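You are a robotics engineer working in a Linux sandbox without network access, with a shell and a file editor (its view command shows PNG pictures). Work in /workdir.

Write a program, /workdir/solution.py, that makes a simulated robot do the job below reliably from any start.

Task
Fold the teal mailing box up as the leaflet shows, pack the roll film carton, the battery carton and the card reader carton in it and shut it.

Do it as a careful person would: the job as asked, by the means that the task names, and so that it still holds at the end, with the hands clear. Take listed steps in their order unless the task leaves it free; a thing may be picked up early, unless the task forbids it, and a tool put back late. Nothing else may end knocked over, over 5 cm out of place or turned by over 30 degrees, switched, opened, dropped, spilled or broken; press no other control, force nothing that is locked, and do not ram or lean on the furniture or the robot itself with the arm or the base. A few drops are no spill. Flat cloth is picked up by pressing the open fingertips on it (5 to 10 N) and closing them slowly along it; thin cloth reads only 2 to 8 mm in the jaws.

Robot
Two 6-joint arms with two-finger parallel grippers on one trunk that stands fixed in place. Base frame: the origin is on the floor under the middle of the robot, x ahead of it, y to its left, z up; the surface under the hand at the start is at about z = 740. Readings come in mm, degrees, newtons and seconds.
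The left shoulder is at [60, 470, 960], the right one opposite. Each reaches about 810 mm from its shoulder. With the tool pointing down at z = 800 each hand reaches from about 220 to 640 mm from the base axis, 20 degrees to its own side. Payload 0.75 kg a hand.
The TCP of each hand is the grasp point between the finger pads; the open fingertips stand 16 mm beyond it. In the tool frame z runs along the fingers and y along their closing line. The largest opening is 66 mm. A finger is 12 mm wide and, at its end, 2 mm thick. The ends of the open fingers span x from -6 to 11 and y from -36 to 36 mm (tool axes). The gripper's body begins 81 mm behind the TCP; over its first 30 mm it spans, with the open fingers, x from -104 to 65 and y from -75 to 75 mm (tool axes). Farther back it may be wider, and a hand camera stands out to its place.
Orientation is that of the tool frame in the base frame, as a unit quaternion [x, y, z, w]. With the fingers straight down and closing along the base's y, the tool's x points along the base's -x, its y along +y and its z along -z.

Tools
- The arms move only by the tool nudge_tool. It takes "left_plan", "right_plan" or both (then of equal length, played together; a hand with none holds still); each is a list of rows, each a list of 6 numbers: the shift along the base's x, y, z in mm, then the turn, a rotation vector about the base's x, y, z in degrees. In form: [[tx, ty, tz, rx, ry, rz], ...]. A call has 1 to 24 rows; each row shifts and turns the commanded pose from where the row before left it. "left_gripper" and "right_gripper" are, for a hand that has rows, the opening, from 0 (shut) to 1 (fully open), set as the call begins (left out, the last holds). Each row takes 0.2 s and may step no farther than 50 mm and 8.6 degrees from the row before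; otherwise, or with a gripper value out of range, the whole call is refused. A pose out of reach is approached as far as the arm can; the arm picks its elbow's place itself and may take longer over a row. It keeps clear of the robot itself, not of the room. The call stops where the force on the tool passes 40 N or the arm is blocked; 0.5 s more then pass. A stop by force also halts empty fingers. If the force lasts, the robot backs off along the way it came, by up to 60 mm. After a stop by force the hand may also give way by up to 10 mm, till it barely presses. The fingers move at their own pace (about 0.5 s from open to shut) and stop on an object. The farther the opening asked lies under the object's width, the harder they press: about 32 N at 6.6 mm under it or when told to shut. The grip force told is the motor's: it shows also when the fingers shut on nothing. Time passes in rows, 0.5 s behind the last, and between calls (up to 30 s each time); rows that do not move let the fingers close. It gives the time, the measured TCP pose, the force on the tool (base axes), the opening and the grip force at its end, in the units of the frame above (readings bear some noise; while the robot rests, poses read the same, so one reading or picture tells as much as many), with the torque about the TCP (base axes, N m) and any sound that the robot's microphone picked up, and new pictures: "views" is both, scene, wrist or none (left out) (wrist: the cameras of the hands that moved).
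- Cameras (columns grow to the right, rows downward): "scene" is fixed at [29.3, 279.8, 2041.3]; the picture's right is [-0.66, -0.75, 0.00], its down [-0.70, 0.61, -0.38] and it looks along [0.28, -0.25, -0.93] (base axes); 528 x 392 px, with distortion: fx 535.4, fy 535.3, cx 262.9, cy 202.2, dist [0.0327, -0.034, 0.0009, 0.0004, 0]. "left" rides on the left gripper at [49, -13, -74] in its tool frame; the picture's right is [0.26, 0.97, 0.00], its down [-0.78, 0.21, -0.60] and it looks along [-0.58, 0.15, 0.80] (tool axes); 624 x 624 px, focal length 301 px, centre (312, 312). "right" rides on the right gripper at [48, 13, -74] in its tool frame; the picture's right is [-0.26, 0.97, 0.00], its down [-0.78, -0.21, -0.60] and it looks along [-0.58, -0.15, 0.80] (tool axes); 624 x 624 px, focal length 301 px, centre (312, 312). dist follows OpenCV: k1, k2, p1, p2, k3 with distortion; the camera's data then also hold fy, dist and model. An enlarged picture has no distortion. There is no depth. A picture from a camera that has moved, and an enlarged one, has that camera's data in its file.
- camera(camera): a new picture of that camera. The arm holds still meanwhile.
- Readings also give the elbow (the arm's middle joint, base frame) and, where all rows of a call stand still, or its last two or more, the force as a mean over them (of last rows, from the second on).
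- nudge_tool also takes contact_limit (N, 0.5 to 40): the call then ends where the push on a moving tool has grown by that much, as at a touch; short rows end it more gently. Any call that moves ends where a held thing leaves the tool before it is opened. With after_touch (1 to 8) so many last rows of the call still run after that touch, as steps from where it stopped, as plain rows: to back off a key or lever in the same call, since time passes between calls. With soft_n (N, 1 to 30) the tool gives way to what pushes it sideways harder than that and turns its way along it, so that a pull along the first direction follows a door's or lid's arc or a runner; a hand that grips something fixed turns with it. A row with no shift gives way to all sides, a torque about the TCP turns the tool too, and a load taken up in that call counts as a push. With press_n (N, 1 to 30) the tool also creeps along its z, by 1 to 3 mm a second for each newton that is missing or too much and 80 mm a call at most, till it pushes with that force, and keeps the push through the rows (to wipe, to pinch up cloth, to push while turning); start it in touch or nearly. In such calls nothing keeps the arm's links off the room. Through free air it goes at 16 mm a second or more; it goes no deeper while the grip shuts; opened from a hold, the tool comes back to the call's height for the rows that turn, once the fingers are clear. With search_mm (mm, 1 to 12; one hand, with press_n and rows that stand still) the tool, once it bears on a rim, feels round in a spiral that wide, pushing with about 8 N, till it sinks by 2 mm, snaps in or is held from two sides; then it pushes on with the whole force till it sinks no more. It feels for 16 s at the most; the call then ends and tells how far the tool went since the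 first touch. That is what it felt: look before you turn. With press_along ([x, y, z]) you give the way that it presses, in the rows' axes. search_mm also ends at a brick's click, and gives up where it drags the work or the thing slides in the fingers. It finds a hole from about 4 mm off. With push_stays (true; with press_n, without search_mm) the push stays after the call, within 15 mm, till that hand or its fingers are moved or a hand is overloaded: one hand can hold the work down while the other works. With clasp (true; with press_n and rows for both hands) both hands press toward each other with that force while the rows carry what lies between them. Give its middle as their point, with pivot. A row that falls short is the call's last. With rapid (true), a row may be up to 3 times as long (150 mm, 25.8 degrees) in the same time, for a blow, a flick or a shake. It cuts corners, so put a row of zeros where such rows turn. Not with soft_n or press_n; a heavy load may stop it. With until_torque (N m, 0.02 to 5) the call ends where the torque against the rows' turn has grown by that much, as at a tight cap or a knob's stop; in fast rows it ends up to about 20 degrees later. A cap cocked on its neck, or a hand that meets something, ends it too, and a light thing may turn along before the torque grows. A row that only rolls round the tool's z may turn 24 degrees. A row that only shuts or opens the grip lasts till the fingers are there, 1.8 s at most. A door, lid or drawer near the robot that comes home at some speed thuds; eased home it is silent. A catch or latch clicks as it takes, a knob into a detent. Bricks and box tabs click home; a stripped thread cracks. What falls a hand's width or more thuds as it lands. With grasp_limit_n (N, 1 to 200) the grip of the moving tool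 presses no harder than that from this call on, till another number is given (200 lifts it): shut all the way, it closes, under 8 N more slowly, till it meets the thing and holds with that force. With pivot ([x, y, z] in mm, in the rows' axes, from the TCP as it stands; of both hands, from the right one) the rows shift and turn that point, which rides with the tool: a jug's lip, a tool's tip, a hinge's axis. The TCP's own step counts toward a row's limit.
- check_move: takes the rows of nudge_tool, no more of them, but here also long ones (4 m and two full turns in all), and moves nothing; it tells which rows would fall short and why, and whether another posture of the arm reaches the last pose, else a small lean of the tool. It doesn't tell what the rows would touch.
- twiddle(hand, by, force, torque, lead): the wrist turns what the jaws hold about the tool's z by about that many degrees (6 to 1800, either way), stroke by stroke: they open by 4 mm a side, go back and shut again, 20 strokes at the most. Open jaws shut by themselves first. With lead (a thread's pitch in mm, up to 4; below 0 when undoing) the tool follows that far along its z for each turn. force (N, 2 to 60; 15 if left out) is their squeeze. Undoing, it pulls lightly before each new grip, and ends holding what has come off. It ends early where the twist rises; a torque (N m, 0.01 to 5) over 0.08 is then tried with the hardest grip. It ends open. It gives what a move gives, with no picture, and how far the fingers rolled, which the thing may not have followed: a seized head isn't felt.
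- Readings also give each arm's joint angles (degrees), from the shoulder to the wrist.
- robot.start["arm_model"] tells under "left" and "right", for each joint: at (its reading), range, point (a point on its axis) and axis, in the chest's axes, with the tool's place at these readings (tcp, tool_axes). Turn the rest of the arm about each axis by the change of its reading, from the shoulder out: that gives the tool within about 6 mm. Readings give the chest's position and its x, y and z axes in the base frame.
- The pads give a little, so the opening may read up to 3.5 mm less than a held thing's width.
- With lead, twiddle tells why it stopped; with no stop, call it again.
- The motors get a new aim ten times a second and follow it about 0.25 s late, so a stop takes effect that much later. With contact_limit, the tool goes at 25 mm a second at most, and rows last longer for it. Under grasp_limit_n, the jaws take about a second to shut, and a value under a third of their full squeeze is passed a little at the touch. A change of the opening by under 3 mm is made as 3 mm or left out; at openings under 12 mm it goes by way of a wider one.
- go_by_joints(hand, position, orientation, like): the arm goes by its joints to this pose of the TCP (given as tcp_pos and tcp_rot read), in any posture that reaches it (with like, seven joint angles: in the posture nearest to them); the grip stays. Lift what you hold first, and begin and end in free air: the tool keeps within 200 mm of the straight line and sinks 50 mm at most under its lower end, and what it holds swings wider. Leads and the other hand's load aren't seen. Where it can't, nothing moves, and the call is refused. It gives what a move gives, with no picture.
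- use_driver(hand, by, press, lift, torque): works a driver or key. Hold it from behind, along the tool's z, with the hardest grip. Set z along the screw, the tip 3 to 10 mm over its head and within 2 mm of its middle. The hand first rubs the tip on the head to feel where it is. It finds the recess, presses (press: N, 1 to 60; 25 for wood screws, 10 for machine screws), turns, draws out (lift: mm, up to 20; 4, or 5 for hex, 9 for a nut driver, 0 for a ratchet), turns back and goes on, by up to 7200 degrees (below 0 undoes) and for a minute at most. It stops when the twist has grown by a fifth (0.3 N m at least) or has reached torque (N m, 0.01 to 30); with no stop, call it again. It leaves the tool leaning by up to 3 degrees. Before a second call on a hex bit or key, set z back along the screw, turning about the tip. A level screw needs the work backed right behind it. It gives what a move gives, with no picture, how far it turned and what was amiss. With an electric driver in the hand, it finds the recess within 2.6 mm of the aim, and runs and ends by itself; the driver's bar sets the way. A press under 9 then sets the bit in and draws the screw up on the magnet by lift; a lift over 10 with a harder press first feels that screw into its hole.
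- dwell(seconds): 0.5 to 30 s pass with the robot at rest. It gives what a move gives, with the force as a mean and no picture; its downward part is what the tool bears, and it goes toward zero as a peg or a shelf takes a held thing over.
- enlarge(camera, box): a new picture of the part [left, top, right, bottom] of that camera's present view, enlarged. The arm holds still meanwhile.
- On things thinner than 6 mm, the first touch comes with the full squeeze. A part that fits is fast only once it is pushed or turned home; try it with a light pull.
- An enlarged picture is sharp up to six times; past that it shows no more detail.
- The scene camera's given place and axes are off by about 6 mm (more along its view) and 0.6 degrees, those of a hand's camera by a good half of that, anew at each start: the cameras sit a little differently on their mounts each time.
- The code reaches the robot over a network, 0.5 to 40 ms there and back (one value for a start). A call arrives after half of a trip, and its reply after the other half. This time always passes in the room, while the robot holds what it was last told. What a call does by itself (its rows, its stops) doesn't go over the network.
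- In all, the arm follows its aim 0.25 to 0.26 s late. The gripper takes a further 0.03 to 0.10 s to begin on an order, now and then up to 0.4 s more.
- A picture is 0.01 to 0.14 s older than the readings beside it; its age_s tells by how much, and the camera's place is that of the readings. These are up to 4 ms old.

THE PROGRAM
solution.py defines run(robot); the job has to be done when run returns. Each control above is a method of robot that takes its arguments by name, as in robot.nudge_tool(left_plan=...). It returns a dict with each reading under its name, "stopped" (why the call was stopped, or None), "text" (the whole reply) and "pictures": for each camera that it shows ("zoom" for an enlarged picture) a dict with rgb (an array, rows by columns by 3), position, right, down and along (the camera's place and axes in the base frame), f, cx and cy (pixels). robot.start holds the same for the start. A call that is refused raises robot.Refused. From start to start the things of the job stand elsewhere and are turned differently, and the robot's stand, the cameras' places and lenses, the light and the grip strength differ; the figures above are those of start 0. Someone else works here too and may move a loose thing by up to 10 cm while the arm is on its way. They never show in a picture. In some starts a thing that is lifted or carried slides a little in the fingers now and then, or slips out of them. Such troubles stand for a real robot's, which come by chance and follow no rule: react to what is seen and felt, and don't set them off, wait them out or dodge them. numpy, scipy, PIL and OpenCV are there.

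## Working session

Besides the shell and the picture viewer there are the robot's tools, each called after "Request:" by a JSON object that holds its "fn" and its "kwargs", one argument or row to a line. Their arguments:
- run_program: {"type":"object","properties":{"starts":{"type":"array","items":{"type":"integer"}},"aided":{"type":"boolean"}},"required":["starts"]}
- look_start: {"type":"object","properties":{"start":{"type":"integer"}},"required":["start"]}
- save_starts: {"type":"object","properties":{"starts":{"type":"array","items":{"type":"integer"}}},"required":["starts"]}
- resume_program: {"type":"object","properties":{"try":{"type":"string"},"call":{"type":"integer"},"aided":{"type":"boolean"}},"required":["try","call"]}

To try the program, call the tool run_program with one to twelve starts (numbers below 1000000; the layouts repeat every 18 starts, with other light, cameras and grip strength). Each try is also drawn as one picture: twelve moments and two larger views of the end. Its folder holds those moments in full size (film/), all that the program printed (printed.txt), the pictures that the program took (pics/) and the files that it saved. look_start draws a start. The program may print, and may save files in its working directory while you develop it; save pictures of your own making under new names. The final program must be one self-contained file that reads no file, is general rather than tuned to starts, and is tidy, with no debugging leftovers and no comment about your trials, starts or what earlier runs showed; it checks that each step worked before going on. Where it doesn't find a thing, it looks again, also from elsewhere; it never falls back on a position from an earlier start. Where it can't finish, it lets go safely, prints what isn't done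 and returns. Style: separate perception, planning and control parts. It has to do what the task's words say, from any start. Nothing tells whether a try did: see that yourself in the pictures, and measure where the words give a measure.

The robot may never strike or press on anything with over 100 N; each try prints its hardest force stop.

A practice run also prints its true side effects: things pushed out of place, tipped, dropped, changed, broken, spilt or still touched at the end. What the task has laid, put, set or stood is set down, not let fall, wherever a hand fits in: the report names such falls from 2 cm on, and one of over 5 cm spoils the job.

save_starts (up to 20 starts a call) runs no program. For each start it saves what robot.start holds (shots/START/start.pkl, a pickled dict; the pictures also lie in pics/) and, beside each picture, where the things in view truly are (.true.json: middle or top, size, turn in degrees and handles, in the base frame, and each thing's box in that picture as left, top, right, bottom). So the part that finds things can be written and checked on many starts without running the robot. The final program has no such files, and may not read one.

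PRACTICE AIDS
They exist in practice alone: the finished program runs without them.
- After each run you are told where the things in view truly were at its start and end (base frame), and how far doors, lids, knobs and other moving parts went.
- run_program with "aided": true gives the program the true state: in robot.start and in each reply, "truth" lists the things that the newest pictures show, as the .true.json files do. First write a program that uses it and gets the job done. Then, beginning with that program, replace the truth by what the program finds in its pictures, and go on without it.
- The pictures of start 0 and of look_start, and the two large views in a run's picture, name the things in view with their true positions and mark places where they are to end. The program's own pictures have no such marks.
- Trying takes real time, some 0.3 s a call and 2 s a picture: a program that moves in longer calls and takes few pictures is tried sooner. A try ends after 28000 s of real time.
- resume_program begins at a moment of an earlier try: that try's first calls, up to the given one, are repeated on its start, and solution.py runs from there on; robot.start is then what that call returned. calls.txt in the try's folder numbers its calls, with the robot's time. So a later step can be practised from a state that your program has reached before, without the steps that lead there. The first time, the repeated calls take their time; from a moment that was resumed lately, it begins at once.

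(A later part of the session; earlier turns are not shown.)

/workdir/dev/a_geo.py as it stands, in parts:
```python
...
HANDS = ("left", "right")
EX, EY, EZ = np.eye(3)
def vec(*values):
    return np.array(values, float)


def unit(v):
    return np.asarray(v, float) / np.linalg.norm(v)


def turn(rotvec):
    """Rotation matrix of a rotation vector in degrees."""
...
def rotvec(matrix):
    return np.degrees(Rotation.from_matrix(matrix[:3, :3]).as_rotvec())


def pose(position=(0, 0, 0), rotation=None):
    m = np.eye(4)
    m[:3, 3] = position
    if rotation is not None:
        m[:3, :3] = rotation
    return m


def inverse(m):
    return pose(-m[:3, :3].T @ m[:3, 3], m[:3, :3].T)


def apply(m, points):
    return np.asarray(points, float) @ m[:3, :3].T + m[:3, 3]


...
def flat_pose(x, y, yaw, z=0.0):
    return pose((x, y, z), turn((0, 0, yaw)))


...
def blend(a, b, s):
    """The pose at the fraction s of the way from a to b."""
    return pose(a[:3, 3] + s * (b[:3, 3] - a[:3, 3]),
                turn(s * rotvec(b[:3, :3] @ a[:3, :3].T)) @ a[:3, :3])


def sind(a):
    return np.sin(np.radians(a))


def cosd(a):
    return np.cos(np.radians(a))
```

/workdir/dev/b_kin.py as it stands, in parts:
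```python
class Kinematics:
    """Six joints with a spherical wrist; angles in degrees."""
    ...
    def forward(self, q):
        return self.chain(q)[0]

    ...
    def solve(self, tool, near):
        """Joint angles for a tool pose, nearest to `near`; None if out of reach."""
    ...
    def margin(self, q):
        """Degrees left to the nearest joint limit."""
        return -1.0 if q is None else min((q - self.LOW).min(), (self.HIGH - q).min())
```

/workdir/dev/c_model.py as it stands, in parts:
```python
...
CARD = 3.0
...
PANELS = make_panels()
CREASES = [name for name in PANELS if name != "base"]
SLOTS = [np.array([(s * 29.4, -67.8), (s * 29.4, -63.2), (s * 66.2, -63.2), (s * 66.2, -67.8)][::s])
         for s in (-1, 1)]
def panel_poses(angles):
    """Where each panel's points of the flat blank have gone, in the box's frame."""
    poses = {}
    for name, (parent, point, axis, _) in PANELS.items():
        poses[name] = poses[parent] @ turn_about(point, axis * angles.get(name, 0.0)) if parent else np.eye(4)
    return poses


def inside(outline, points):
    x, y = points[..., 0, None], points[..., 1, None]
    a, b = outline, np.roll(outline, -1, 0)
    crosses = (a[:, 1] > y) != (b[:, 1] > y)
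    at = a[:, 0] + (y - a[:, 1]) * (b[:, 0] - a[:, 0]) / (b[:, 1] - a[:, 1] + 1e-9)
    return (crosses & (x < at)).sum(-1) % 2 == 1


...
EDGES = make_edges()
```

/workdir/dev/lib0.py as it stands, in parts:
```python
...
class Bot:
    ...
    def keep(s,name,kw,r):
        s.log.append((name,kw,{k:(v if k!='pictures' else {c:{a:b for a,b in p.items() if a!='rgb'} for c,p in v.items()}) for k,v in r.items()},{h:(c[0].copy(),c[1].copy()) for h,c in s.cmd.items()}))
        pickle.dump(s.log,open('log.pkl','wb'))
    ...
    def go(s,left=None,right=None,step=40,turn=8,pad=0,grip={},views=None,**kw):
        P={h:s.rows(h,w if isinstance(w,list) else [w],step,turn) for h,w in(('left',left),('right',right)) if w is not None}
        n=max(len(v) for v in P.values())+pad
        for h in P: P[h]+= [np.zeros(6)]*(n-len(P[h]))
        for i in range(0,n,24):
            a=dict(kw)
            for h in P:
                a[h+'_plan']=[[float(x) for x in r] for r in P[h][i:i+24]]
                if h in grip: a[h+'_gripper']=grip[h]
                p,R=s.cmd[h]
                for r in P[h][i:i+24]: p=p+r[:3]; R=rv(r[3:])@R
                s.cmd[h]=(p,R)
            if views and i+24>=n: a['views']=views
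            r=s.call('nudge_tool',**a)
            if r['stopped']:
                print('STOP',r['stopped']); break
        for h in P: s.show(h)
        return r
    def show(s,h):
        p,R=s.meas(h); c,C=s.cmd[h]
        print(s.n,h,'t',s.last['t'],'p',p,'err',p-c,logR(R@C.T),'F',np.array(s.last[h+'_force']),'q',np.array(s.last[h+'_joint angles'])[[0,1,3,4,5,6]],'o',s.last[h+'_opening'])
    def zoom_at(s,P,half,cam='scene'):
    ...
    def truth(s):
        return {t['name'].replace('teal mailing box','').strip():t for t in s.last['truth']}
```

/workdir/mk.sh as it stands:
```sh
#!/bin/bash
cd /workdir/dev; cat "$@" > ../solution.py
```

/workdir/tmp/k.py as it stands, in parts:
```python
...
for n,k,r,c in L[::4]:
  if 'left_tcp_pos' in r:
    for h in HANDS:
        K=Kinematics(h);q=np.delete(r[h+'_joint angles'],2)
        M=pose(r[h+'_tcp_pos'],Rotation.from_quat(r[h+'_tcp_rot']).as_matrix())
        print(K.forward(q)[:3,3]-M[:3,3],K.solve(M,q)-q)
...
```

```bash
cd /workdir && cat > dev/d_see.py <<'EOF'
class Picture:
    """One picture, free of distortion, with the colour measures that the search for edges needs."""

    def __init__(self, data):
        rgb = np.ascontiguousarray(data["rgb"])
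        self.f, self.cx, self.cy = data["f"], data["cx"] - 0.5, data["cy"] - 0.5
        if data.get("dist") is not None:
            matrix = np.array([[self.f, 0, self.cx], [0, self.f, self.cy], [0, 0, 1]])
            rgb = cv2.undistort(rgb, matrix, np.array(data["dist"], float))
        axes = np.stack([data["right"], data["down"], data["along"]], 1)
        self.told_pose = pose(data["position"], Rotation.from_matrix(axes).as_matrix())
        self.rgb = rgb
        self.height, self.width = rgb.shape[:2]
        smooth = cv2.GaussianBlur(rgb.astype(np.float32), (0, 0), 0.7)
        r, g, b = cv2.split(smooth)
        self.grey = (r + g + b) / 3
        self.chroma = (g + b) / 2 - r
        self.tealness = self.chroma / (self.grey + 12)
        self.teal = self.tealness > 0.25
        self.card_grey = np.percentile(self.grey[self.teal], 70) if self.teal.any() else 100.0
        dark = (self.tealness < 0.2) & (self.grey < 0.95 * self.card_grey)
        bulk = cv2.morphologyEx(dark.astype(np.uint8), cv2.MORPH_OPEN, disc(6))
        self.hidden = cv2.dilate(bulk, disc(3)) > 0

    def project(self, camera, points):
        p = apply(inverse(camera), points)
        depth = np.maximum(p[..., 2], 1e-3)
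        return np.stack([self.cx + self.f * p[..., 0] / depth, self.cy + self.f * p[..., 1] / depth], -1)

    def onto_level(self, camera, pixels, z):
        """Where the rays through these pixels meet the level z."""
        pixels = np.asarray(pixels, float)
        rays = np.stack([(pixels[..., 0] - self.cx) / self.f, (pixels[..., 1] - self.cy) / self.f,
                         np.ones(pixels.shape[:-1])], -1) @ camera[:3, :3].T
        return camera[:3, 3] + rays * ((z - camera[2, 3]) / rays[..., 2:])

    def holds(self, pixels, border=3):
        return ((pixels[..., 0] > border) & (pixels[..., 0] < self.width - 1 - border)
                & (pixels[..., 1] > border) & (pixels[..., 1] < self.height - 1 - border))

    @staticmethod
    def sample(image, pixels):
        grid = np.atleast_2d(pixels[..., 0]).astype(np.float32), np.atleast_2d(pixels[..., 1]).astype(np.float32)
        values = cv2.remap(image.astype(np.float32), *grid, cv2.INTER_LINEAR, borderMode=cv2.BORDER_REPLICATE)
        return values.reshape(pixels.shape[:-1])


def disc(radius):
    return cv2.getStructuringElement(cv2.MORPH_ELLIPSE, (2 * radius + 1, 2 * radius + 1))


def first_card(poses, eye, points):
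    """For the rays from the eye through the points: the fraction of the way at which each meets card first."""
    nearest = np.full(len(points), np.inf)
    for name, m in poses.items():
        back = inverse(m)
        e, p = apply(back, eye), apply(back, points)
        face = CARD if e[2] > CARD / 2 else 0.0
        s = (face - e[2]) / (p[:, 2] - e[2] + 1e-9)
        at = e[:2] + s[:, None] * (p[:, :2] - e[:2])
        outline = PANELS[name][3]
        near = np.flatnonzero((s > 0) & (at > outline.min(0)).all(1) & (at < outline.max(0)).all(1))
        hit = inside(outline, at[near])
        for slot in SLOTS if name == "base" else []:
            hit &= ~inside(slot, at[near])
        nearest[near[hit]] = np.minimum(nearest[near[hit]], s[near[hit]])
    return nearest


def visible_edges(picture, camera, box, angles):
    """The points of the cut edges in view: panel, point on the flat blank, outward normal in the picture,
    and whether the card's colour ends there (else more card lies behind)."""
    poses = {name: box @ m for name, m in panel_poses(angles).items()}
    eye = camera[:3, 3]
    names, local, world, along, outward, rim = [], [], [], [], [], []
    for name, (points, normals) in EDGES.items():
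        m = poses[name]
        e = apply(inverse(m), eye)
        p = np.c_[points, np.full(len(points), CARD if e[2] > CARD / 2 else 0.0)]
        n = np.c_[normals, np.zeros(len(points))]
        distance = np.linalg.norm(e - p, axis=1)
        keep = abs(e[2] - CARD / 2) / distance > 0.06
        names += [name] * keep.sum()
        local.append(p[keep])
        world.append(apply(m, p[keep]))
        outward.append(n[keep] @ m[:3, :3].T)
        along.append(np.cross(n[keep], EZ) @ m[:3, :3].T)
        rim.append((((e - p) * n).sum(1) / distance * CARD * picture.f / distance)[keep])
    names = np.array(names)
    local, world, along, outward, rim = map(np.concatenate, (local, world, along, outward, rim))
    pixels = picture.project(camera, world)
    tangent = picture.project(camera, world + 0.1 * along) - pixels
    normal = np.c_[tangent[:, 1], -tangent[:, 0]] / (np.linalg.norm(tangent, axis=1)[:, None] + 1e-9)
    normal *= np.sign(((picture.project(camera, world + 0.1 * outward) - pixels) * normal).sum(1))[:, None]
    depth = apply(inverse(camera), world)[:, 2]
    keep = picture.holds(pixels) & (depth > 20)
    names, local, world, normal, rim, depth = (a[keep] for a in (names, local, world, normal, rim, depth))
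    keep = first_card(poses, eye, world) > 1 - 1.5 / depth
    beyond = world + (normal @ camera[:3, :2].T) * (2.5 * depth / picture.f)[:, None]
    ends = (rim > 1.5) | np.isinf(first_card(poses, eye, beyond))
    return names[keep], local[keep], normal[keep], ends[keep]


def edge_candidates(picture, pixels, normal, ends, reach, count=3):
    """Offsets along the normals (px) at which the card's face seems to end; NaN where there is none."""
    steps = np.arange(-reach - 3, reach + 4)
    line = pixels[:, None] + steps[None, :, None] * normal[:, None]
    side = np.c_[normal[:, 1], -normal[:, 0]][:, None]
    chroma, grey, tealness = (sum(picture.sample(image, line + k * side) for k in (-1.5, 0, 1.5)) / 3
                              for image in (picture.chroma, picture.grey, picture.tealness))
    blocked = (picture.sample(picture.hidden, line) > 0) | ~picture.holds(line, 1)
    fall = (chroma[:, 1:-3] - chroma[:, 3:-1]) / (np.maximum(chroma[:, :-4], 0) + 10)
    step = np.abs(grey[:, 1:-3] - grey[:, 3:-1]) / (grey[:, 2:-2] + 10)
    valid = (tealness[:, :-4] > 0.25) & ~blocked[:, 2:-2] & ~blocked[:, 4:]
    sharp = np.where(ends[:, None], chroma[:, 1:-3] - chroma[:, 3:-1], np.abs(grey[:, 1:-3] - grey[:, 3:-1]))
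    score = np.where(ends[:, None], fall / 0.16, np.where(tealness[:, 4:] > 0.25, step / 0.07, 0))
    left, middle, right = sharp[:, :-2], sharp[:, 1:-1], sharp[:, 2:]
    peak = (middle >= left) & (middle > right) & valid[:, 1:-1] & (score[:, 1:-1] > 1)
    offset = steps[3:-3] + np.clip(0.5 * (left - right) / np.minimum(left - 2 * middle + right, -1e-6), -0.5, 0.5)
    order = np.argsort(np.where(peak, np.abs(offset), np.inf), 1)[:, :count]
    return np.take_along_axis(np.where(peak, offset, np.nan), order, 1)


def ancestors(name):
    return [] if name == "base" else [name] + ancestors(PANELS[name][0])


class Fit:
    """Fits the card's model to a picture. The unknowns are a shift and turn of the camera (in its own axes),
    a shift and turn of the box (in its own axes), and the angles of the creases."""

    def __init__(self, picture, camera, box, angles, spread):
        self.picture, self.start = picture, (camera, box, dict(angles))
        self.prior = np.linalg.inv(spread + 1e-8 * np.eye(len(spread)))
        self.x = np.zeros(12 + len(CREASES))
        self.information = np.zeros_like(self.prior)

    def state(self):
        camera, box, angles = self.start
        x = self.x
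        return (camera @ pose(x[:3], turn(x[3:6])), box @ pose(x[6:9], turn(x[9:12])),
                {name: angles.get(name, 0.0) + x[12 + i] for i, name in enumerate(CREASES)})

    def linearise(self, names, local, normal):
        camera, box, angles = self.state()
        poses = {name: box @ m for name, m in panel_poses(angles).items()}
        world = np.zeros_like(local)
        for name in set(names):
            world[names == name] = apply(poses[name], local[names == name])
        p = apply(inverse(camera), world)
        pull = np.c_[normal, -(normal * p[:, :2]).sum(1) / p[:, 2]] * (self.picture.f / p[:, 2:])
        pull_world = pull @ camera[:3, :3].T
        jacobian = np.zeros((len(p), len(self.x)))
        jacobian[:, :3] = -pull
        jacobian[:, 3:6] = -np.radians(np.cross(p, pull))
        jacobian[:, 6:9] = pull_world @ box[:3, :3]
        jacobian[:, 9:12] = np.radians(np.cross(world - box[:3, 3], pull_world) @ box[:3, :3])
        for name in set(names):
            rows = names == name
            for crease in ancestors(name):
                _, point, axis, _ = PANELS[crease]
                arm = world[rows] - apply(poses[crease], point)
                jacobian[rows, 12 + CREASES.index(crease)] = np.radians(
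                    np.cross(arm, pull_world[rows]) @ (poses[crease][:3, :3] @ axis))
        return self.picture.project(camera, world), jacobian

    def run(self, reaches=(16, 8, 4)):
        for reach in reaches:
            names, local, normal, ends = visible_edges(self.picture, *self.state())
            self.names, self.matched, self.shown = names, np.zeros(len(names), bool), np.zeros(len(names), bool)
            if len(names) < 10:
                return self
            origin, _ = self.linearise(names, local, normal)
            found = edge_candidates(self.picture, origin, normal, ends, reach)
            for scale in reach * vec(0.6, 0.45, 0.3, 0.25):
                pixels, jacobian = self.linearise(names, local, normal)
                misses = np.nan_to_num(found - ((pixels - origin) * normal).sum(1)[:, None], nan=1e3)
                miss = misses[np.arange(len(misses)), np.abs(misses).argmin(1)]
                weight = np.where(ends, 1.0, 0.5) / (1 + (miss / scale) ** 2) ** 2 / (1.0 + scale) ** 2
                self.information = jacobian.T @ (weight[:, None] * jacobian)
                self.x += np.linalg.solve(self.information + self.prior,
                                          jacobian.T @ (weight * miss) - self.prior @ self.x)
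            self.pixels, self.miss, self.ends = pixels, miss, ends
            self.shown = self.picture.sample(self.picture.hidden, pixels) == 0
            self.matched = (np.abs(miss) < 1.5) & self.shown
        return self

    def spread(self):
        return np.linalg.inv(self.information + self.prior)

    def share(self, *panels):
        """The share of the edges in plain view that were found where the model has them."""
        rows = self.shown & (np.isin(self.names, panels) if panels else True)
        return (self.matched & rows).sum() / max(rows.sum(), 8)


EOF
cat > dev/viz.py <<'EOF'
def draw_fit(fit,scale=1):
    m=cv2.resize(fit.picture.rgb[:,:,::-1],None,fx=scale,fy=scale).copy()
    if hasattr(fit,'pixels'):
      for p,ok,sh,e in zip(fit.pixels,fit.matched,fit.shown,fit.ends):
        cv2.circle(m,tuple(int(round(x*16)) for x in (p+.5)*scale-.5),20,((0,255,0) if e else (0,255,255)) if ok else ((0,0,255) if sh else (255,0,0)),-1,cv2.LINE_AA,4)
    return m
def tile(I,cols,S,fn='/workdir/tmp/t.png'):
    I=[cv2.resize(m,(S,int(m.shape[0]*S/m.shape[1])),interpolation=cv2.INTER_AREA) for m in I]
    rows=[]
    for i in range(0,len(I),cols):
        H=max(m.shape[0] for m in I[i:i+cols]); c=np.zeros((H,S*cols,3),np.uint8)
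        for j,m in enumerate(I[i:i+cols]): c[:m.shape[0],j*S:(j+1)*S]=m
        rows.append(c)
    cv2.imwrite(fn,np.vstack(rows))
def load_pic(path):
    import json
    c=json.load(open(path[:-4]+'.json')); c['rgb']=cv2.imread(path)[:,:,::-1]; return c
np.set_printoptions(precision=1,suppress=True,linewidth=220)
EOF
cat > tmp/f1.py <<'EOF'
exec(''.join(open('dev/'+f).read() for f in ['a_geo.py','b_kin.py','c_model.py','d_see.py','viz.py']))
import glob,time
box=flat_pose(352,77,-2.4,740);I=[]
for n in ['005_zoom','012_left','015_left','017_left','020_left','024_right']:
    t=time.time()
    P=Picture(load_pic(f'runs/003_start5/pics/{n}.png'))
    f=Fit(P,P.told_pose,box,{},np.diag(np.r_[[15]*3,[5]*3,[0]*20]**2)).run((40,30,16,8,4))
    print(n,f.x[:6],np.sqrt(np.diag(f.spread()))[:6].round(2).tolist(),f.share(),f.matched.sum(),np.std(f.miss[f.matched]),np.mean(f.miss[f.matched]),time.time()-t)
    I.append(draw_fit(f))
tile(I,3,520)
EOF
python3 tmp/f1.py
```

```text
005_zoom [-1.1 -2.   5.7 -0.2  0.  -0.1] [5.35, 5.47, 1.06, 0.3, 0.29, 0.08] 0.9906542056074766 530 0.320769004773611 -0.019062134155735388 0.20993375778198242
012_left [ 0.3  3.  -0.1 -0.9 -0.8  3. ] [1.33, 1.7, 0.3, 0.25, 0.2, 0.07] 1.0 386 0.26159410276996115 -0.08143152294161915 0.2662923336029053
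015_left [ 1.1  2.6  0.1 -0.8 -0.8  3.5] [0.71, 0.91, 0.17, 0.17, 0.15, 0.05] 0.9938650306748467 324 0.29492314590996144 -0.04286406911281948 0.20152854919433594
017_left [ 1.1  2.5 -0.1 -0.9 -1.2  3.9] [1.31, 1.42, 0.58, 0.24, 0.17, 0.11] 0.9592391304347826 353 0.31228721910421464 -0.04555563648001286 0.19899559020996094
020_left [ 0.8  2.9 -0.5 -0.7 -1.5  4.1] [1.54, 0.93, 0.35, 0.22, 0.3, 0.1] 0.9888888888888889 178 0.2969790004509845 -0.11817145774669637 0.16840338706970215
024_right [ 0.9  0.9 -7.4 -2.  -5.6  2.7] [0.71, 0.49, 0.33, 0.08, 0.09, 0.12] 0.8585858585858586 425 0.3774566522103469 -0.056043430961561204 0.22868585586547852
```

View /workdir/tmp/t.png

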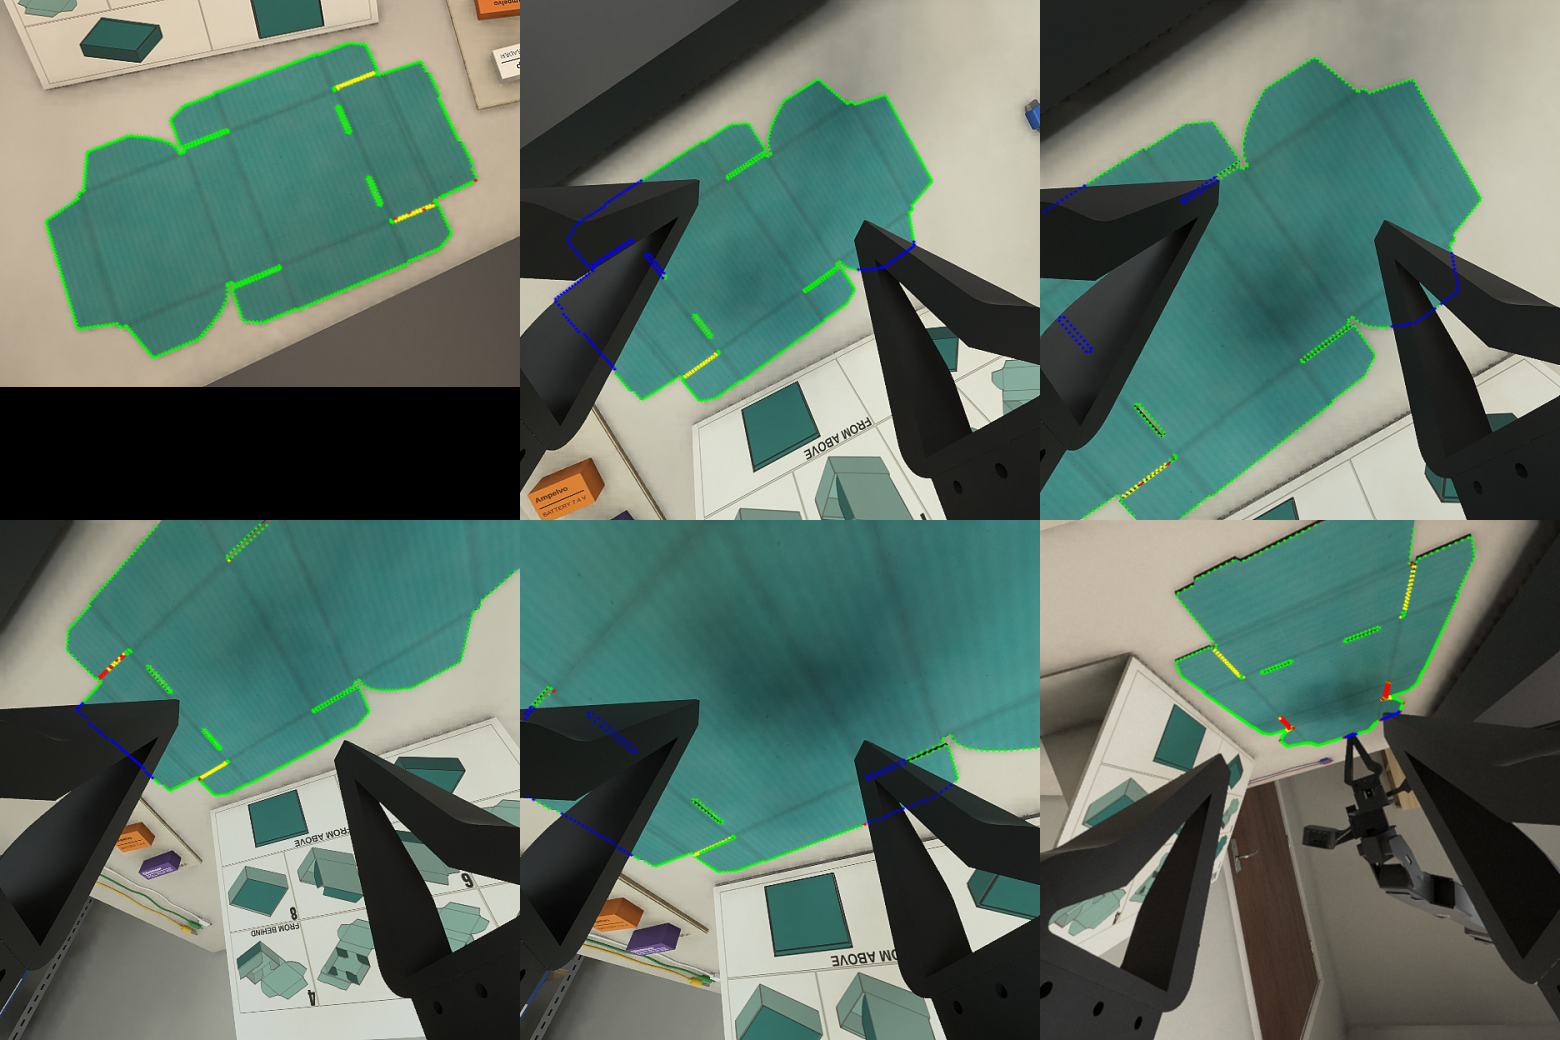

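```bash
cd /workdir && cat > dev/lib1.py <<'EOF'
import pickle,time
np.set_printoptions(precision=1,suppress=True,linewidth=220)
DOWN=np.diag([-1.,1,-1])
def frame(z,x=None,y=None):
    z=unit(z)
    if x is not None:
        y=unit(np.cross(z,x)); x=np.cross(y,z)
    else:
        x=unit(np.cross(y,z)); y=np.cross(z,x)
    return np.stack([x,y,z],1)
LOG=open('log.txt','w')
def log(*a): print(*a,file=LOG,flush=True)
class Bot:
    def __init__(s,robot):
        s.r=robot; s.last=dict(robot.start); s.log=[]; s.n=0
        s.K={h:Kinematics(h) for h in HANDS}
        s.qc={h:s.q(h) for h in HANDS}
        s.keep('start',{},robot.start)
    def keep(s,name,kw,r):
        s.log.append((name,kw,{k:(v if k!='pictures' else {c:{a:(b if a!='rgb' else cv2.imencode('.png',b)[1]) for a,b in p.items()} for c,p in v.items()}) for k,v in r.items()},{h:c.copy() for h,c in s.qc.items()}))
    def save(s): pickle.dump(s.log,open('log.pkl','wb'))
    def call(s,name,**kw):
        r=getattr(s.r,name)(**kw); s.n+=1
        s.last.update(r); s.keep(name,kw,r)
        for l in r['text'].split('\n'):
            if 'short' in l or 'sound' in l or 'heard' in l: log('!!',l)
        return r
    def meas(s,h): return pose(s.last[h+'_tcp_pos'],Rotation.from_quat(s.last[h+'_tcp_rot']).as_matrix())
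    def q(s,h):
        q=np.delete(s.last[h+'_joint angles'],2); r=s.K[h].solve(s.meas(h),q)
        return r if r is not None and abs(r-q).max()<0.5 else q
    def cmd(s,h): return s.K[h].forward(s.qc[h])
    def jpath(s,h,q1,step=45,ang=8):
        q0=s.qc[h]; K=s.K[h]
        for n in range(1,200):
            Q=[q0+(q1-q0)*i/n for i in range(n+1)]; P=[K.forward(q) for q in Q]
            if all(np.linalg.norm(a[:3,3]-b[:3,3])<=step and np.linalg.norm(rotvec(a[:3,:3]@b[:3,:3].T))<=ang for a,b in zip(P,P[1:])): return Q[1:]
    def cpath(s,h,way,step=45,ang=8):
        a=s.cmd(h); q=s.qc[h]; Q=[]
        for b in way:
            n=max(1,int(np.ceil(max(np.linalg.norm(a[:3,3]-b[:3,3])/step,np.linalg.norm(rotvec(a[:3,:3]@b[:3,:3].T))/ang))))
            for i in range(1,n+1):
                q=s.K[h].solve(blend(a,b,i/n),q); assert s.K[h].margin(q)>0.5,(h,q); Q.append(q)
            a=b
        return Q
    def play(s,Q,pad=0,grip={},views=None,**kw):
        n=max(len(v) for v in Q.values())+pad
        Q={h:v+[v[-1]]*(n-len(v)) for h,v in Q.items()}
        for i in range(0,n,24):
            a=dict(kw)
            for h in Q:
                P=[s.K[h].forward(q) for q in [s.qc[h]]+Q[h][i:i+24]]
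                a[h+'_plan']=[np.r_[y[:3,3]-x[:3,3],rotvec(y[:3,:3]@x[:3,:3].T)].tolist() for x,y in zip(P,P[1:])]
                if h in grip: a[h+'_gripper']=grip[h]
                s.qc[h]=Q[h][i:i+24][-1]
            if views and i+24>=n: a['views']=views
            r=s.call('nudge_tool',**a)
            if r['stopped']: log('STOP',r['stopped']); break
        for h in Q: s.show(h)
        return r
    def show(s,h):
        log(s.n,h,'t',s.last['t'],'p',s.meas(h)[:3,3],'err',s.meas(h)[:3,3]-s.cmd(h)[:3,3],'F',np.array(s.last[h+'_force']),'q',s.q(h),'dq',s.q(h)-s.qc[h],'o',s.last[h+'_opening'])
    def zoom_at(s,P,half,cam='scene'):
        c=s.r.start['pictures'][cam]; d=np.array(P)-c['position']
        u=c['cx']+c['f']*(d@c['right'])/(d@c['along']); v=c['cy']+c['f']*(d@c['down'])/(d@c['along'])
        k=half*c['f']/(d@c['along']); H,W=c['rgb'].shape[:2]
        return s.call('enlarge',camera=cam,box=[int(max(0,u-k*1.33)),int(max(0,v-k)),int(min(W,u+k*1.33)),int(min(H,v+k))])
    def truth(s):
        return {t['name'].replace('teal mailing box','').strip():t for t in s.last['truth']}
def run(robot):
    b=Bot(robot)
    try: main(b)
    finally: b.save()
EOF
cat > dev/e2.py <<'EOF'
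def main(b):
    T=b.truth(); c=np.array(T['']['centre']); a=T['']['yaw']
    rng=np.random.default_rng(int(c[0]))
    park={h:b.K[h].solve(pose([280,450*(1 if h=='left' else -1),1020],DOWN),b.qc[h]) for h in HANDS}
    b.play({h:b.jpath(h,park[h]) for h in HANDS},pad=2)
    b.zoom_at(c+turn([0,0,a])@[0,60,0],230)
    for h in HANDS:
        K=b.K[h]; n=0
        b.play({h:b.cpath(h,[pose([330,130*-K.sign,950],DOWN)])})
        while n<22:
            p=vec(rng.uniform(260,430),c[1]+rng.uniform(-170,170),rng.uniform(800,930))
            az=rng.uniform(-180,180); R=turn(vec(cosd(az),sind(az),0)*rng.uniform(0,48))@turn([0,0,rng.uniform(-180,180)])@DOWN
            q=K.solve(pose(p,R),b.qc[h])
            if K.margin(q)<8 or q[4]<20 or abs(q[3])>100 or abs(q-b.qc[h]).max()>90: continue
            cam=p+R@[49,0,-74]; al=R@[-.58,0,.8]
            if al[2]>-0.6: continue
            hit=cam+al*(740-cam[2])/al[2]
            if np.linalg.norm(hit[:2]-c[:2])>150: continue
            Q=b.jpath(h,q); body=np.array([[x,y,-81] for x in(-104,65) for y in (-75,75)]+[[0,0,16]])
            W=np.array([apply(K.forward(x),body) for x in Q]).reshape(-1,3)
            if W[:,2].min()<778 or (W[:,0]-0.5*(W[:,2]-740)).max()>490: continue
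            b.play({h:Q},pad=3,views='wrist'); n+=1
            if n%5==0: b.call('dwell',seconds=3); b.show(h)
        b.play({h:b.cpath(h,[pose([0,0,80])@b.cmd(h)])})
        b.play({h:b.jpath(h,park[h])})
    if c[0]==352:
      h='left';K=b.K[h]; p=vec(350,60,1000); e=unit(b.r.start['pictures']['scene']['position']-p)
      z=unit(np.cross(e,[1,0.8,0])); z*=-np.sign(z[1])
      for R in (frame(z,x=-e),frame(z,y=e)):
        q=K.solve(pose(p,R),b.qc[h]); log(q)
        b.play({h:b.jpath(h,q)},pad=2,grip={h:1}); b.zoom_at(p-z*70,110); b.zoom_at(p-z*20,50)
        b.play({h:[q]},pad=4,grip={h:0}); b.zoom_at(p-z*20,50)
EOF
./mk.sh a_geo.py b_kin.py lib1.py e2.py
```

```text
(no output)
```

Request:
{"fn": "run_program", "kwargs": {
  "starts": [5,3],
  "aided": true
}}

```text
start 5: the program ran to its end; ended at 183 s after 70 calls; force stops 0; side effects: none; picture: runs/004_start5/film.png
truly, at the start (base frame, mm): teal mailing box middle [352.0, 77.0, 741.0], turned -2.0 degrees; roll film carton middle [536.0, -252.0, 762.0], turned 82.0 degrees; teal mailing box inside top [352.0, 79.0, 743.0], turned -2.0 degrees; battery carton middle [453.0, -230.0, 759.0], turned 73.0 degrees; card reader carton middle [369.0, -217.0, 758.0], turned 81.0 degrees; teal mailing box front wall middle [348.0, -21.0, 741.0], turned to -0.0 degrees (shut 90.0, open 0.0); teal mailing box wall top middle [347.0, -51.0, 741.0], turned to -0.0 degrees (shut 90.0, open 0.0); teal mailing box left side middle [239.0, 82.0, 741.0], turned to -0.0 degrees (shut 90.0, open 0.0); teal mailing box right side middle [465.0, 73.0, 741.0], turned to -0.0 degrees (shut 90.0, open 0.0); teal mailing box back wall middle [356.0, 176.0, 741.0], turned to -0.0 degrees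 (shut 90.0, open 0.0); teal mailing box inner wall middle [345.0, -80.0, 741.0], turned to -0.0 degrees (shut 90.0, open 0.0); teal mailing box left front ear middle [235.0, -15.0, 741.0], turned to -0.0 degrees (shut 90.0, open 0.0); teal mailing box right front ear middle [461.0, -25.0, 741.0], turned to -0.0 degrees (shut 90.0, open 0.0); teal mailing box left back ear middle [243.0, 180.0, 741.0], turned to 0.0 degrees (shut 90.0, open 0.0); teal mailing box right back ear middle [469.0, 170.0, 741.0], turned to 0.0 degrees (shut 90.0, open 0.0); mail order leaflet middle [633.0, 101.0, 873.0], turned -103.0 degrees
truly, at the end (base frame, mm): teal mailing box middle [352.0, 77.0, 741.0], turned -2.0 degrees; roll film carton middle [536.0, -252.0, 762.0], turned 82.0 degrees; teal mailing box inside top [352.0, 79.0, 743.0], turned -2.0 degrees; battery carton middle [453.0, -230.0, 759.0], turned 73.0 degrees; card reader carton middle [369.0, -217.0, 758.0], turned 81.0 degrees; teal mailing box right lid wing middle [462.0, 267.0, 741.0], turned to 0.0 degrees (shut 90.0, open 0.0); teal mailing box right back ear middle [469.0, 170.0, 741.0], turned to 0.0 degrees (shut 90.0, open 0.0); teal mailing box lid middle [360.0, 269.0, 741.0], turned to 0.0 degrees (shut 90.0, open 0.0); teal mailing box back wall middle [356.0, 176.0, 741.0], turned to -0.0 degrees (shut 90.0, open 0.0); mail order leaflet middle [633.0, 101.0, 873.0], turned -103.0 degrees; teal mailing box lid flap middle [364.0, 357.0, 741.0], turned to 0.0 degrees (shut 90.0, open 0.0); teal mailing box right side middle [465.0, 73.0, 741.0], turned to -0.0 degrees (shut 90.0, open 0.0); teal mailing box left lid wing middle [258.0, 276.0, 741.0], turned to 0.0 degrees (shut 90.0, open 0.0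); teal mailing box left back ear middle [243.0, 180.0, 741.0], turned to 0.0 degrees (shut 90.0, open 0.0); yellow plug middle [439.0, -451.0, 747.0], turned -90.0 degrees; green plug middle [447.0, -414.0, 746.0], turned -90.0 degrees
truly, parts that move: teal mailing box front wall turns from 90 (shut) to 0 (open) degrees: -0 at the start, -0 to -0 on the way, -0 at the end; teal mailing box wall top turns from 90 (shut) to 0 (open) degrees: -0 at the start, -0 to -0 on the way, -0 at the end; teal mailing box left side turns from 90 (shut) to 0 (open) degrees: -0 at the start, -0 to -0 on the way, -0 at the end; teal mailing box right side turns from 90 (shut) to 0 (open) degrees: -0 at the start, -0 to -0 on the way, -0 at the end; teal mailing box back wall turns from 90 (shut) to 0 (open) degrees: -0 at the start, -0 to -0 on the way, -0 at the end; teal mailing box inner wall turns from 90 (shut) to 0 (open) degrees: -0 at the start, -0 to -0 on the way, -0 at the end; teal mailing box left front ear turns from 90 (shut) to 0 (open) degrees: -0 at the start, -0 to -0 on the way, -0 at the end; teal mailing box right front ear turns from 90 (shut) to 0 (open) degrees: -0 at the start, -0 to -0 on the way, -0 at the end

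start 3: the program ran to its end; ended at 180 s after 60 calls; force stops 0; side effects: none; picture: runs/004_start3/film.png
truly, at the start (base frame, mm): teal mailing box middle [429.0, -24.0, 741.0], turned 10.0 degrees; roll film carton middle [544.0, -299.0, 762.0], turned 88.0 degrees; teal mailing box inside top [428.0, -22.0, 743.0], turned 10.0 degrees; battery carton middle [459.0, -287.0, 759.0], turned 79.0 degrees; card reader carton middle [374.0, -284.0, 758.0], turned 87.0 degrees; teal mailing box left back ear middle [301.0, 53.0, 741.0], turned to 0.0 degrees (shut 90.0, open 0.0); teal mailing box back wall middle [412.0, 73.0, 741.0], turned to -0.0 degrees (shut 90.0, open 0.0); teal mailing box left side middle [317.0, -43.0, 741.0], turned to -0.0 degrees (shut 90.0, open 0.0); mail order work board middle [459.0, -291.0, 744.0], turned 84.0 degrees; teal mailing box left lid wing middle [295.0, 150.0, 741.0], turned to 0.0 degrees (shut 90.0, open 0.0); teal mailing box left front ear middle [334.0, -139.0, 741.0], turned to -0.0 degrees (shut 90.0, open 0.0); teal mailing box lid middle [396.0, 165.0, 741.0], turned to 0.0 degrees (shut 90.0, open 0.0); teal mailing box front wall middle [445.0, -121.0, 741.0], turned to -0.0 degrees (shut 90.0, open 0.0); teal mailing box inner wall middle [456.0, -179.0, 741.0], turned to -0.0 degrees (shut 90.0, open 0.0); teal mailing box right back ear middle [523.0, 91.0, 741.0], turned to 0.0 degrees (shut 90.0, open 0.0); teal mailing box right side middle [540.0, -5.0, 741.0], turned to -0.0 degrees (shut 90.0, open 0.0)
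truly, at the end (base frame, mm): teal mailing box middle [429.0, -24.0, 741.0], turned 10.0 degrees; roll film carton middle [544.0, -299.0, 762.0], turned 88.0 degrees; teal mailing box inside top [428.0, -22.0, 743.0], turned 10.0 degrees; battery carton middle [459.0, -287.0, 759.0], turned 79.0 degrees; card reader carton middle [374.0, -284.0, 758.0], turned 87.0 degrees; teal mailing box lid flap middle [381.0, 252.0, 741.0], turned to 0.0 degrees (shut 90.0, open 0.0); mail order work board middle [459.0, -291.0, 744.0], turned 84.0 degrees; green plug middle [547.0, -464.0, 746.0], turned -90.0 degrees; white plug middle [550.0, -430.0, 745.0], turned -90.0 degrees; yellow plug middle [539.0, -501.0, 747.0], turned -90.0 degrees; teal mailing box left lid wing middle [295.0, 150.0, 741.0], turned to 0.0 degrees (shut 90.0, open 0.0); teal mailing box left front ear middle [334.0, -139.0, 741.0], turned to -0.0 degrees (shut 90.0, open 0.0); teal mailing box lid middle [396.0, 165.0, 741.0], turned to 0.0 degrees (shut 90.0, open 0.0); teal mailing box inner wall middle [456.0, -179.0, 741.0], turned to -0.0 degrees (shut 90.0, open 0.0); teal mailing box wall top middle [450.0, -150.0, 741.0], turned to -0.0 degrees (shut 90.0, open 0.0); teal mailing box right lid wing middle [496.0, 185.0, 741.0], turned to 0.0 degrees (shut 90.0, open 0.0)
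truly, parts that move: teal mailing box left back ear turns from 90 (shut) to 0 (open) degrees: 0 at the start, 0 to 0 on the way, 0 at the end; teal mailing box back wall turns from 90 (shut) to 0 (open) degrees: -0 at the start, -0 to -0 on the way, -0 at the end; teal mailing box left side turns from 90 (shut) to 0 (open) degrees: -0 at the start, -0 to -0 on the way, -0 at the end; teal mailing box left lid wing turns from 90 (shut) to 0 (open) degrees: 0 at the start, 0 to 0 on the way, 0 at the end; teal mailing box left front ear turns from 90 (shut) to 0 (open) degrees: -0 at the start, -0 to -0 on the way, -0 at the end; teal mailing box lid turns from 90 (shut) to 0 (open) degrees: 0 at the start, 0 to 0 on the way, 0 at the end; teal mailing box front wall turns from 90 (shut) to 0 (open) degrees: -0 at the start, -0 to -0 on the way, -0 at the end; teal mailing box inner wall turns from 90 (shut) to 0 (open) degrees: -0 at the start, -0 to -0 on the way, -0 at the end
```

```bash
cd /workdir; ls runs; grep -E '!!|STOP' runs/00[45]*/log.txt; head -14 runs/004*/log.txt; ls runs/004*/pics/*zoom.png
```

```text
002_start0
003_start5
004_start3
004_start5
runs/004_start5/log.txt:!! left hand out of reach, approached as far as the arm can: row 9 (row 9: the arm can't take that pose from this posture; short by 27.0 mm and 7.0 degrees)
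runs/004_start5/log.txt:!! left hand out of reach, approached as far as the arm can: row 1 (row 1: the arm can't take that pose from this posture; short by 0.0 mm and 7.0 degrees)
==> runs/004_start3/log.txt <==
1 left t 3.5 p [ 281.1  450.  1028.2] err [ 1.1 -0.   8.2] F [ 7.9 -1.1  3.1] q [  4.2 -25.4 120.9   1.1  85.    4. ] dq [-1.   0.4 -1.9  1.1  2.  -1.2] o 66.0
1 right t 3.5 p [ 282.6 -447.9 1020.1] err [2.6 2.1 0.1] F [6.8 2.1 1. ] q [  5.6 -25.1 122.2   0.   83.1   5.8] dq [ 0.5  0.7 -0.6  0.   0.1  0.6] o 66.0
3 left t 5.7 p [327.2 134.8 957.9] err [-2.8  4.8  7.9] F [-5.4  8.6 -3.1] q [51.3 15.2 89.5  0.3 74.6 51.1] dq [-0.2 -1.8  1.2  0.3 -0.  -0.4] o 66.0
4 left t 7.7 p [324.9 126.4 926.8] err [-1.4  1.  10.7] F [ 1.4 -1.4  4.1] q [51.2 17.5 92.3  2.6 68.8 23.4] dq [-0.3 -1.6  0.3  0.7  0.4 -0.5] o 66.0
5 left t 10.7 p [335.9  50.2 901.6] err [-2.2  6.2  5.8] F [-6.1  8.9  0.2] q [ 54.5  26.5  83.8   6.3  60.1 -39.9] dq [-0.8 -0.7 -0.1  1.6  2.4 -1.2] o 66.0
6 left t 12.7 p [349.3 120.7 906.9] err [-3.9  2.1  6.7] F [-6.9  7.5 -0.7] q [ 49.9  27.5  80.6   1.   78.4 -68.9] dq [-0.3  0.  -1.3  1.1  3.1 -0.5] o 66.0
7 left t 14.3 p [370.7 133.6 918.5] err [-2.6  1.1 -6. ] F [ 6.  -7.4 -1.4] q [ 49.2  25.3  81.8  -4.7  76.1 -77.7] dq [-0.3  2.2 -2.4  1.3  3.7 -0.8] o 66.0
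8 left t 16.7 p [346.4 144.  857.2] err [-1.8  1.7  7.6] F [ 3.1 -3.7  1.4] q [ 45.4  25.2  95.    8.2  62.3 -46.3] dq [-0.5 -0.4 -0.8  1.   2.5 -1.3] o 66.0
9 left t 20.3 p [346.1 144.8 856.1] err [-2.1  2.5  6.5] F [ 2.6 -2.9  2.3] q [ 45.3  25.3  95.2   8.4  62.2 -46.5] dq [-0.6 -0.4 -0.7  1.2  2.4 -1.5] o 66.0
10 left t 23.7 p [395.4 -10.1 853.4] err [-2.   4.5  3.5] F [-12.1  13.7  -0.2] q [46.7 53.  48.4 26.1 76.9 30.3] dq [-0.2 -2.   3.3  0.3 -1.3 -0.6] o 66.0
11 left t 27.3 p [377.   68.9 841. ] err [ -3.8   5.5 -10.9] F [ 10.7 -11.4  -2.2] q [ 49.8  42.9  66.6   4.9  76.3 -47.1] dq [-0.7  1.8 -0.9  1.6  2.3 -0.6] o 66.0
12 left t 30.3 p [390.4  20.5 833.8] err [-1.7  4.6  1.7] F [ 3.8 -6.3  1.4] q [ 61.9  43.   71.4 -27.6  59.  -77.1] dq [-0.4  0.4 -1.7  2.5  3.4 -2.3] o 66.0
13 left t 32.7 p [372.4 112.7 890.8] err [-2.6  2.7 -4. ] F [ 4.  -7.4 -4.5] q [ 57.3  14.6 114.  -49.8  27.3 -99.2] dq [ 0.4  0.7 -1.7  7.   3.4 -7. ] o 66.0
14 left t 35.9 p [394.9  85.9 888.8] err [-3.4  2.9  6.9] F [-10.1  12.8  -2. ] q [ 52.2  42.6  58.3  -8.3  88.6 -88. ] dq [-0.2  0.3 -1.8  0.8  3.4 -1.2] o 66.0

==> runs/004_start5/log.txt <==
1 left t 3.5 p [ 280.1  450.2 1027.9] err [0.1 0.2 7.9] F [ 7.1 -1.5  3.5] q [  4.2 -25.6 121.1   1.1  85.    4.1] dq [-1.   0.2 -1.6  1.1  2.  -1.1] o 66.0
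1 right t 3.5 p [ 280.7 -449.4 1021.1] err [0.7 0.6 1.1] F [7.4 2.3 3.7] q [  5.2 -25.1 122.    0.2  83.9   5. ] dq [-0.   0.7 -0.7  0.2  0.8 -0.2] o 66.0
3 left t 5.7 p [327.7 134.5 955.7] err [-2.3  4.5  5.7] F [-4.4  7.5 -3. ] q [51.4 15.4 89.7 -0.  74.2 51.4] dq [-0.1 -1.7  1.4 -0.  -0.4 -0.1] o 66.0
4 left t 7.7 p [364.1  41.3 831.7] err [-2.5  3.9  3.3] F [-6.4 10.5  1.6] q [ 59.7  48.6  58.7 -13.5  81.   63.1] dq [-0.1 -1.8  2.7  0.2 -1.4 -0.2] o 66.0
5 left t 11.1 p [287.2 214.9 830.7] err [-5.2  1.3  2.6] F [ 7.  -4.2 -4.1] q [ 32.8   8.7 137.3  63.   30.9   6.3] dq [ 0.5 -1.2  0.8 -1.  -0.2  2. ] o 66.0
6 left t 13.9 p [318.5  85.5 879.5] err [-1.5  4.5  6.9] F [-6.5  8.9 -0.4] q [52.7 26.3 88.3  8.8 64.6 34.1] dq [-0.4 -1.7  1.5  0.6 -0.3 -0.7] o 66.0
7 left t 17.5 p [275.5  39.9 866. ] err [-2.   5.2  6.3] F [-3.5 10.5  1.4] q [ 72.6  30.6  86.7 -25.3  63.7 -16.7] dq [-0.6 -1.2  0.2  2.2  1.2 -2.1] o 66.0
8 left t 22.5 p [289.5 235.6 852. ] err [-3.   2.   2.5] F [ 6.8 -4.1 -3.1] q [ 28.2   7.6 130.8  43.5  45.6  26.5] dq [ 0.1 -0.9  0.4 -0.8  0.4  1.4] o 66.0
9 left t 26.1 p [289.2 235.9 852. ] err [-3.3  2.3  2.5] F [ 4.4 -3.2 -3.3] q [ 28.2   7.5 130.9  43.5  45.6  26.5] dq [ 0.1 -1.   0.5 -0.8  0.3  1.4] o 66.0
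10 left t 28.5 p [299.5   8.8 853.5] err [-0.9  4.3  5.1] F [-6.2 11.8  0. ] q [62.6 38.7 71.6 -0.2 68.5 94. ] dq [ 0.2 -1.3  1.4 -1.  -0.2  0.3] o 66.0
11 left t 31.3 p [371.   61.3 828.6] err [ -6.3   4.3 -10.1] F [ 7.2 -8.4 -3.7] q [ 47.5  29.4  98.6  26.5  31.8 107.4] dq [ 0.8  0.6  0.3 -3.8  0.6  3.7] o 66.0
12 left t 33.5 p [309.3  92.8 889.1] err [-2.   6.1 -9.4] F [ 0.9  0.6 -5.6] q [52.8 19.9 97.3 10.3 55.6 98.3] dq [ 0.2  0.8  0.4 -1.5  0.7  1.7] o 66.0
13 left t 36.7 p [309.2 106.9 836.7] err [-2.1  3.3  7.1] F [-6.1  9.3 -0.1] q [54.5 37.4 79.2  2.4 80.2 35.5] dq [-0.2 -1.8  1.7  0.4 -0.5  0.3] o 66.0
14 left t 40.0 p [298.4 170.9 803.1] err [-4.8  4.9 -2.2] F [ 5.9 -7.6 -4.4] q [ 48.2  27.1 104.8   7.4  57.2 -46.1] dq [-0.6  0.6 -0.2  1.3  2.1 -1.2] o 66.0
runs/004_start3/pics/002_zoom.png
runs/004_start5/pics/002_zoom.png
runs/004_start5/pics/087_zoom.png
runs/004_start5/pics/088_zoom.png
runs/004_start5/pics/091_zoom.png
runs/004_start5/pics/093_zoom.png
runs/004_start5/pics/094_zoom.png
runs/004_start5/pics/096_zoom.png
```

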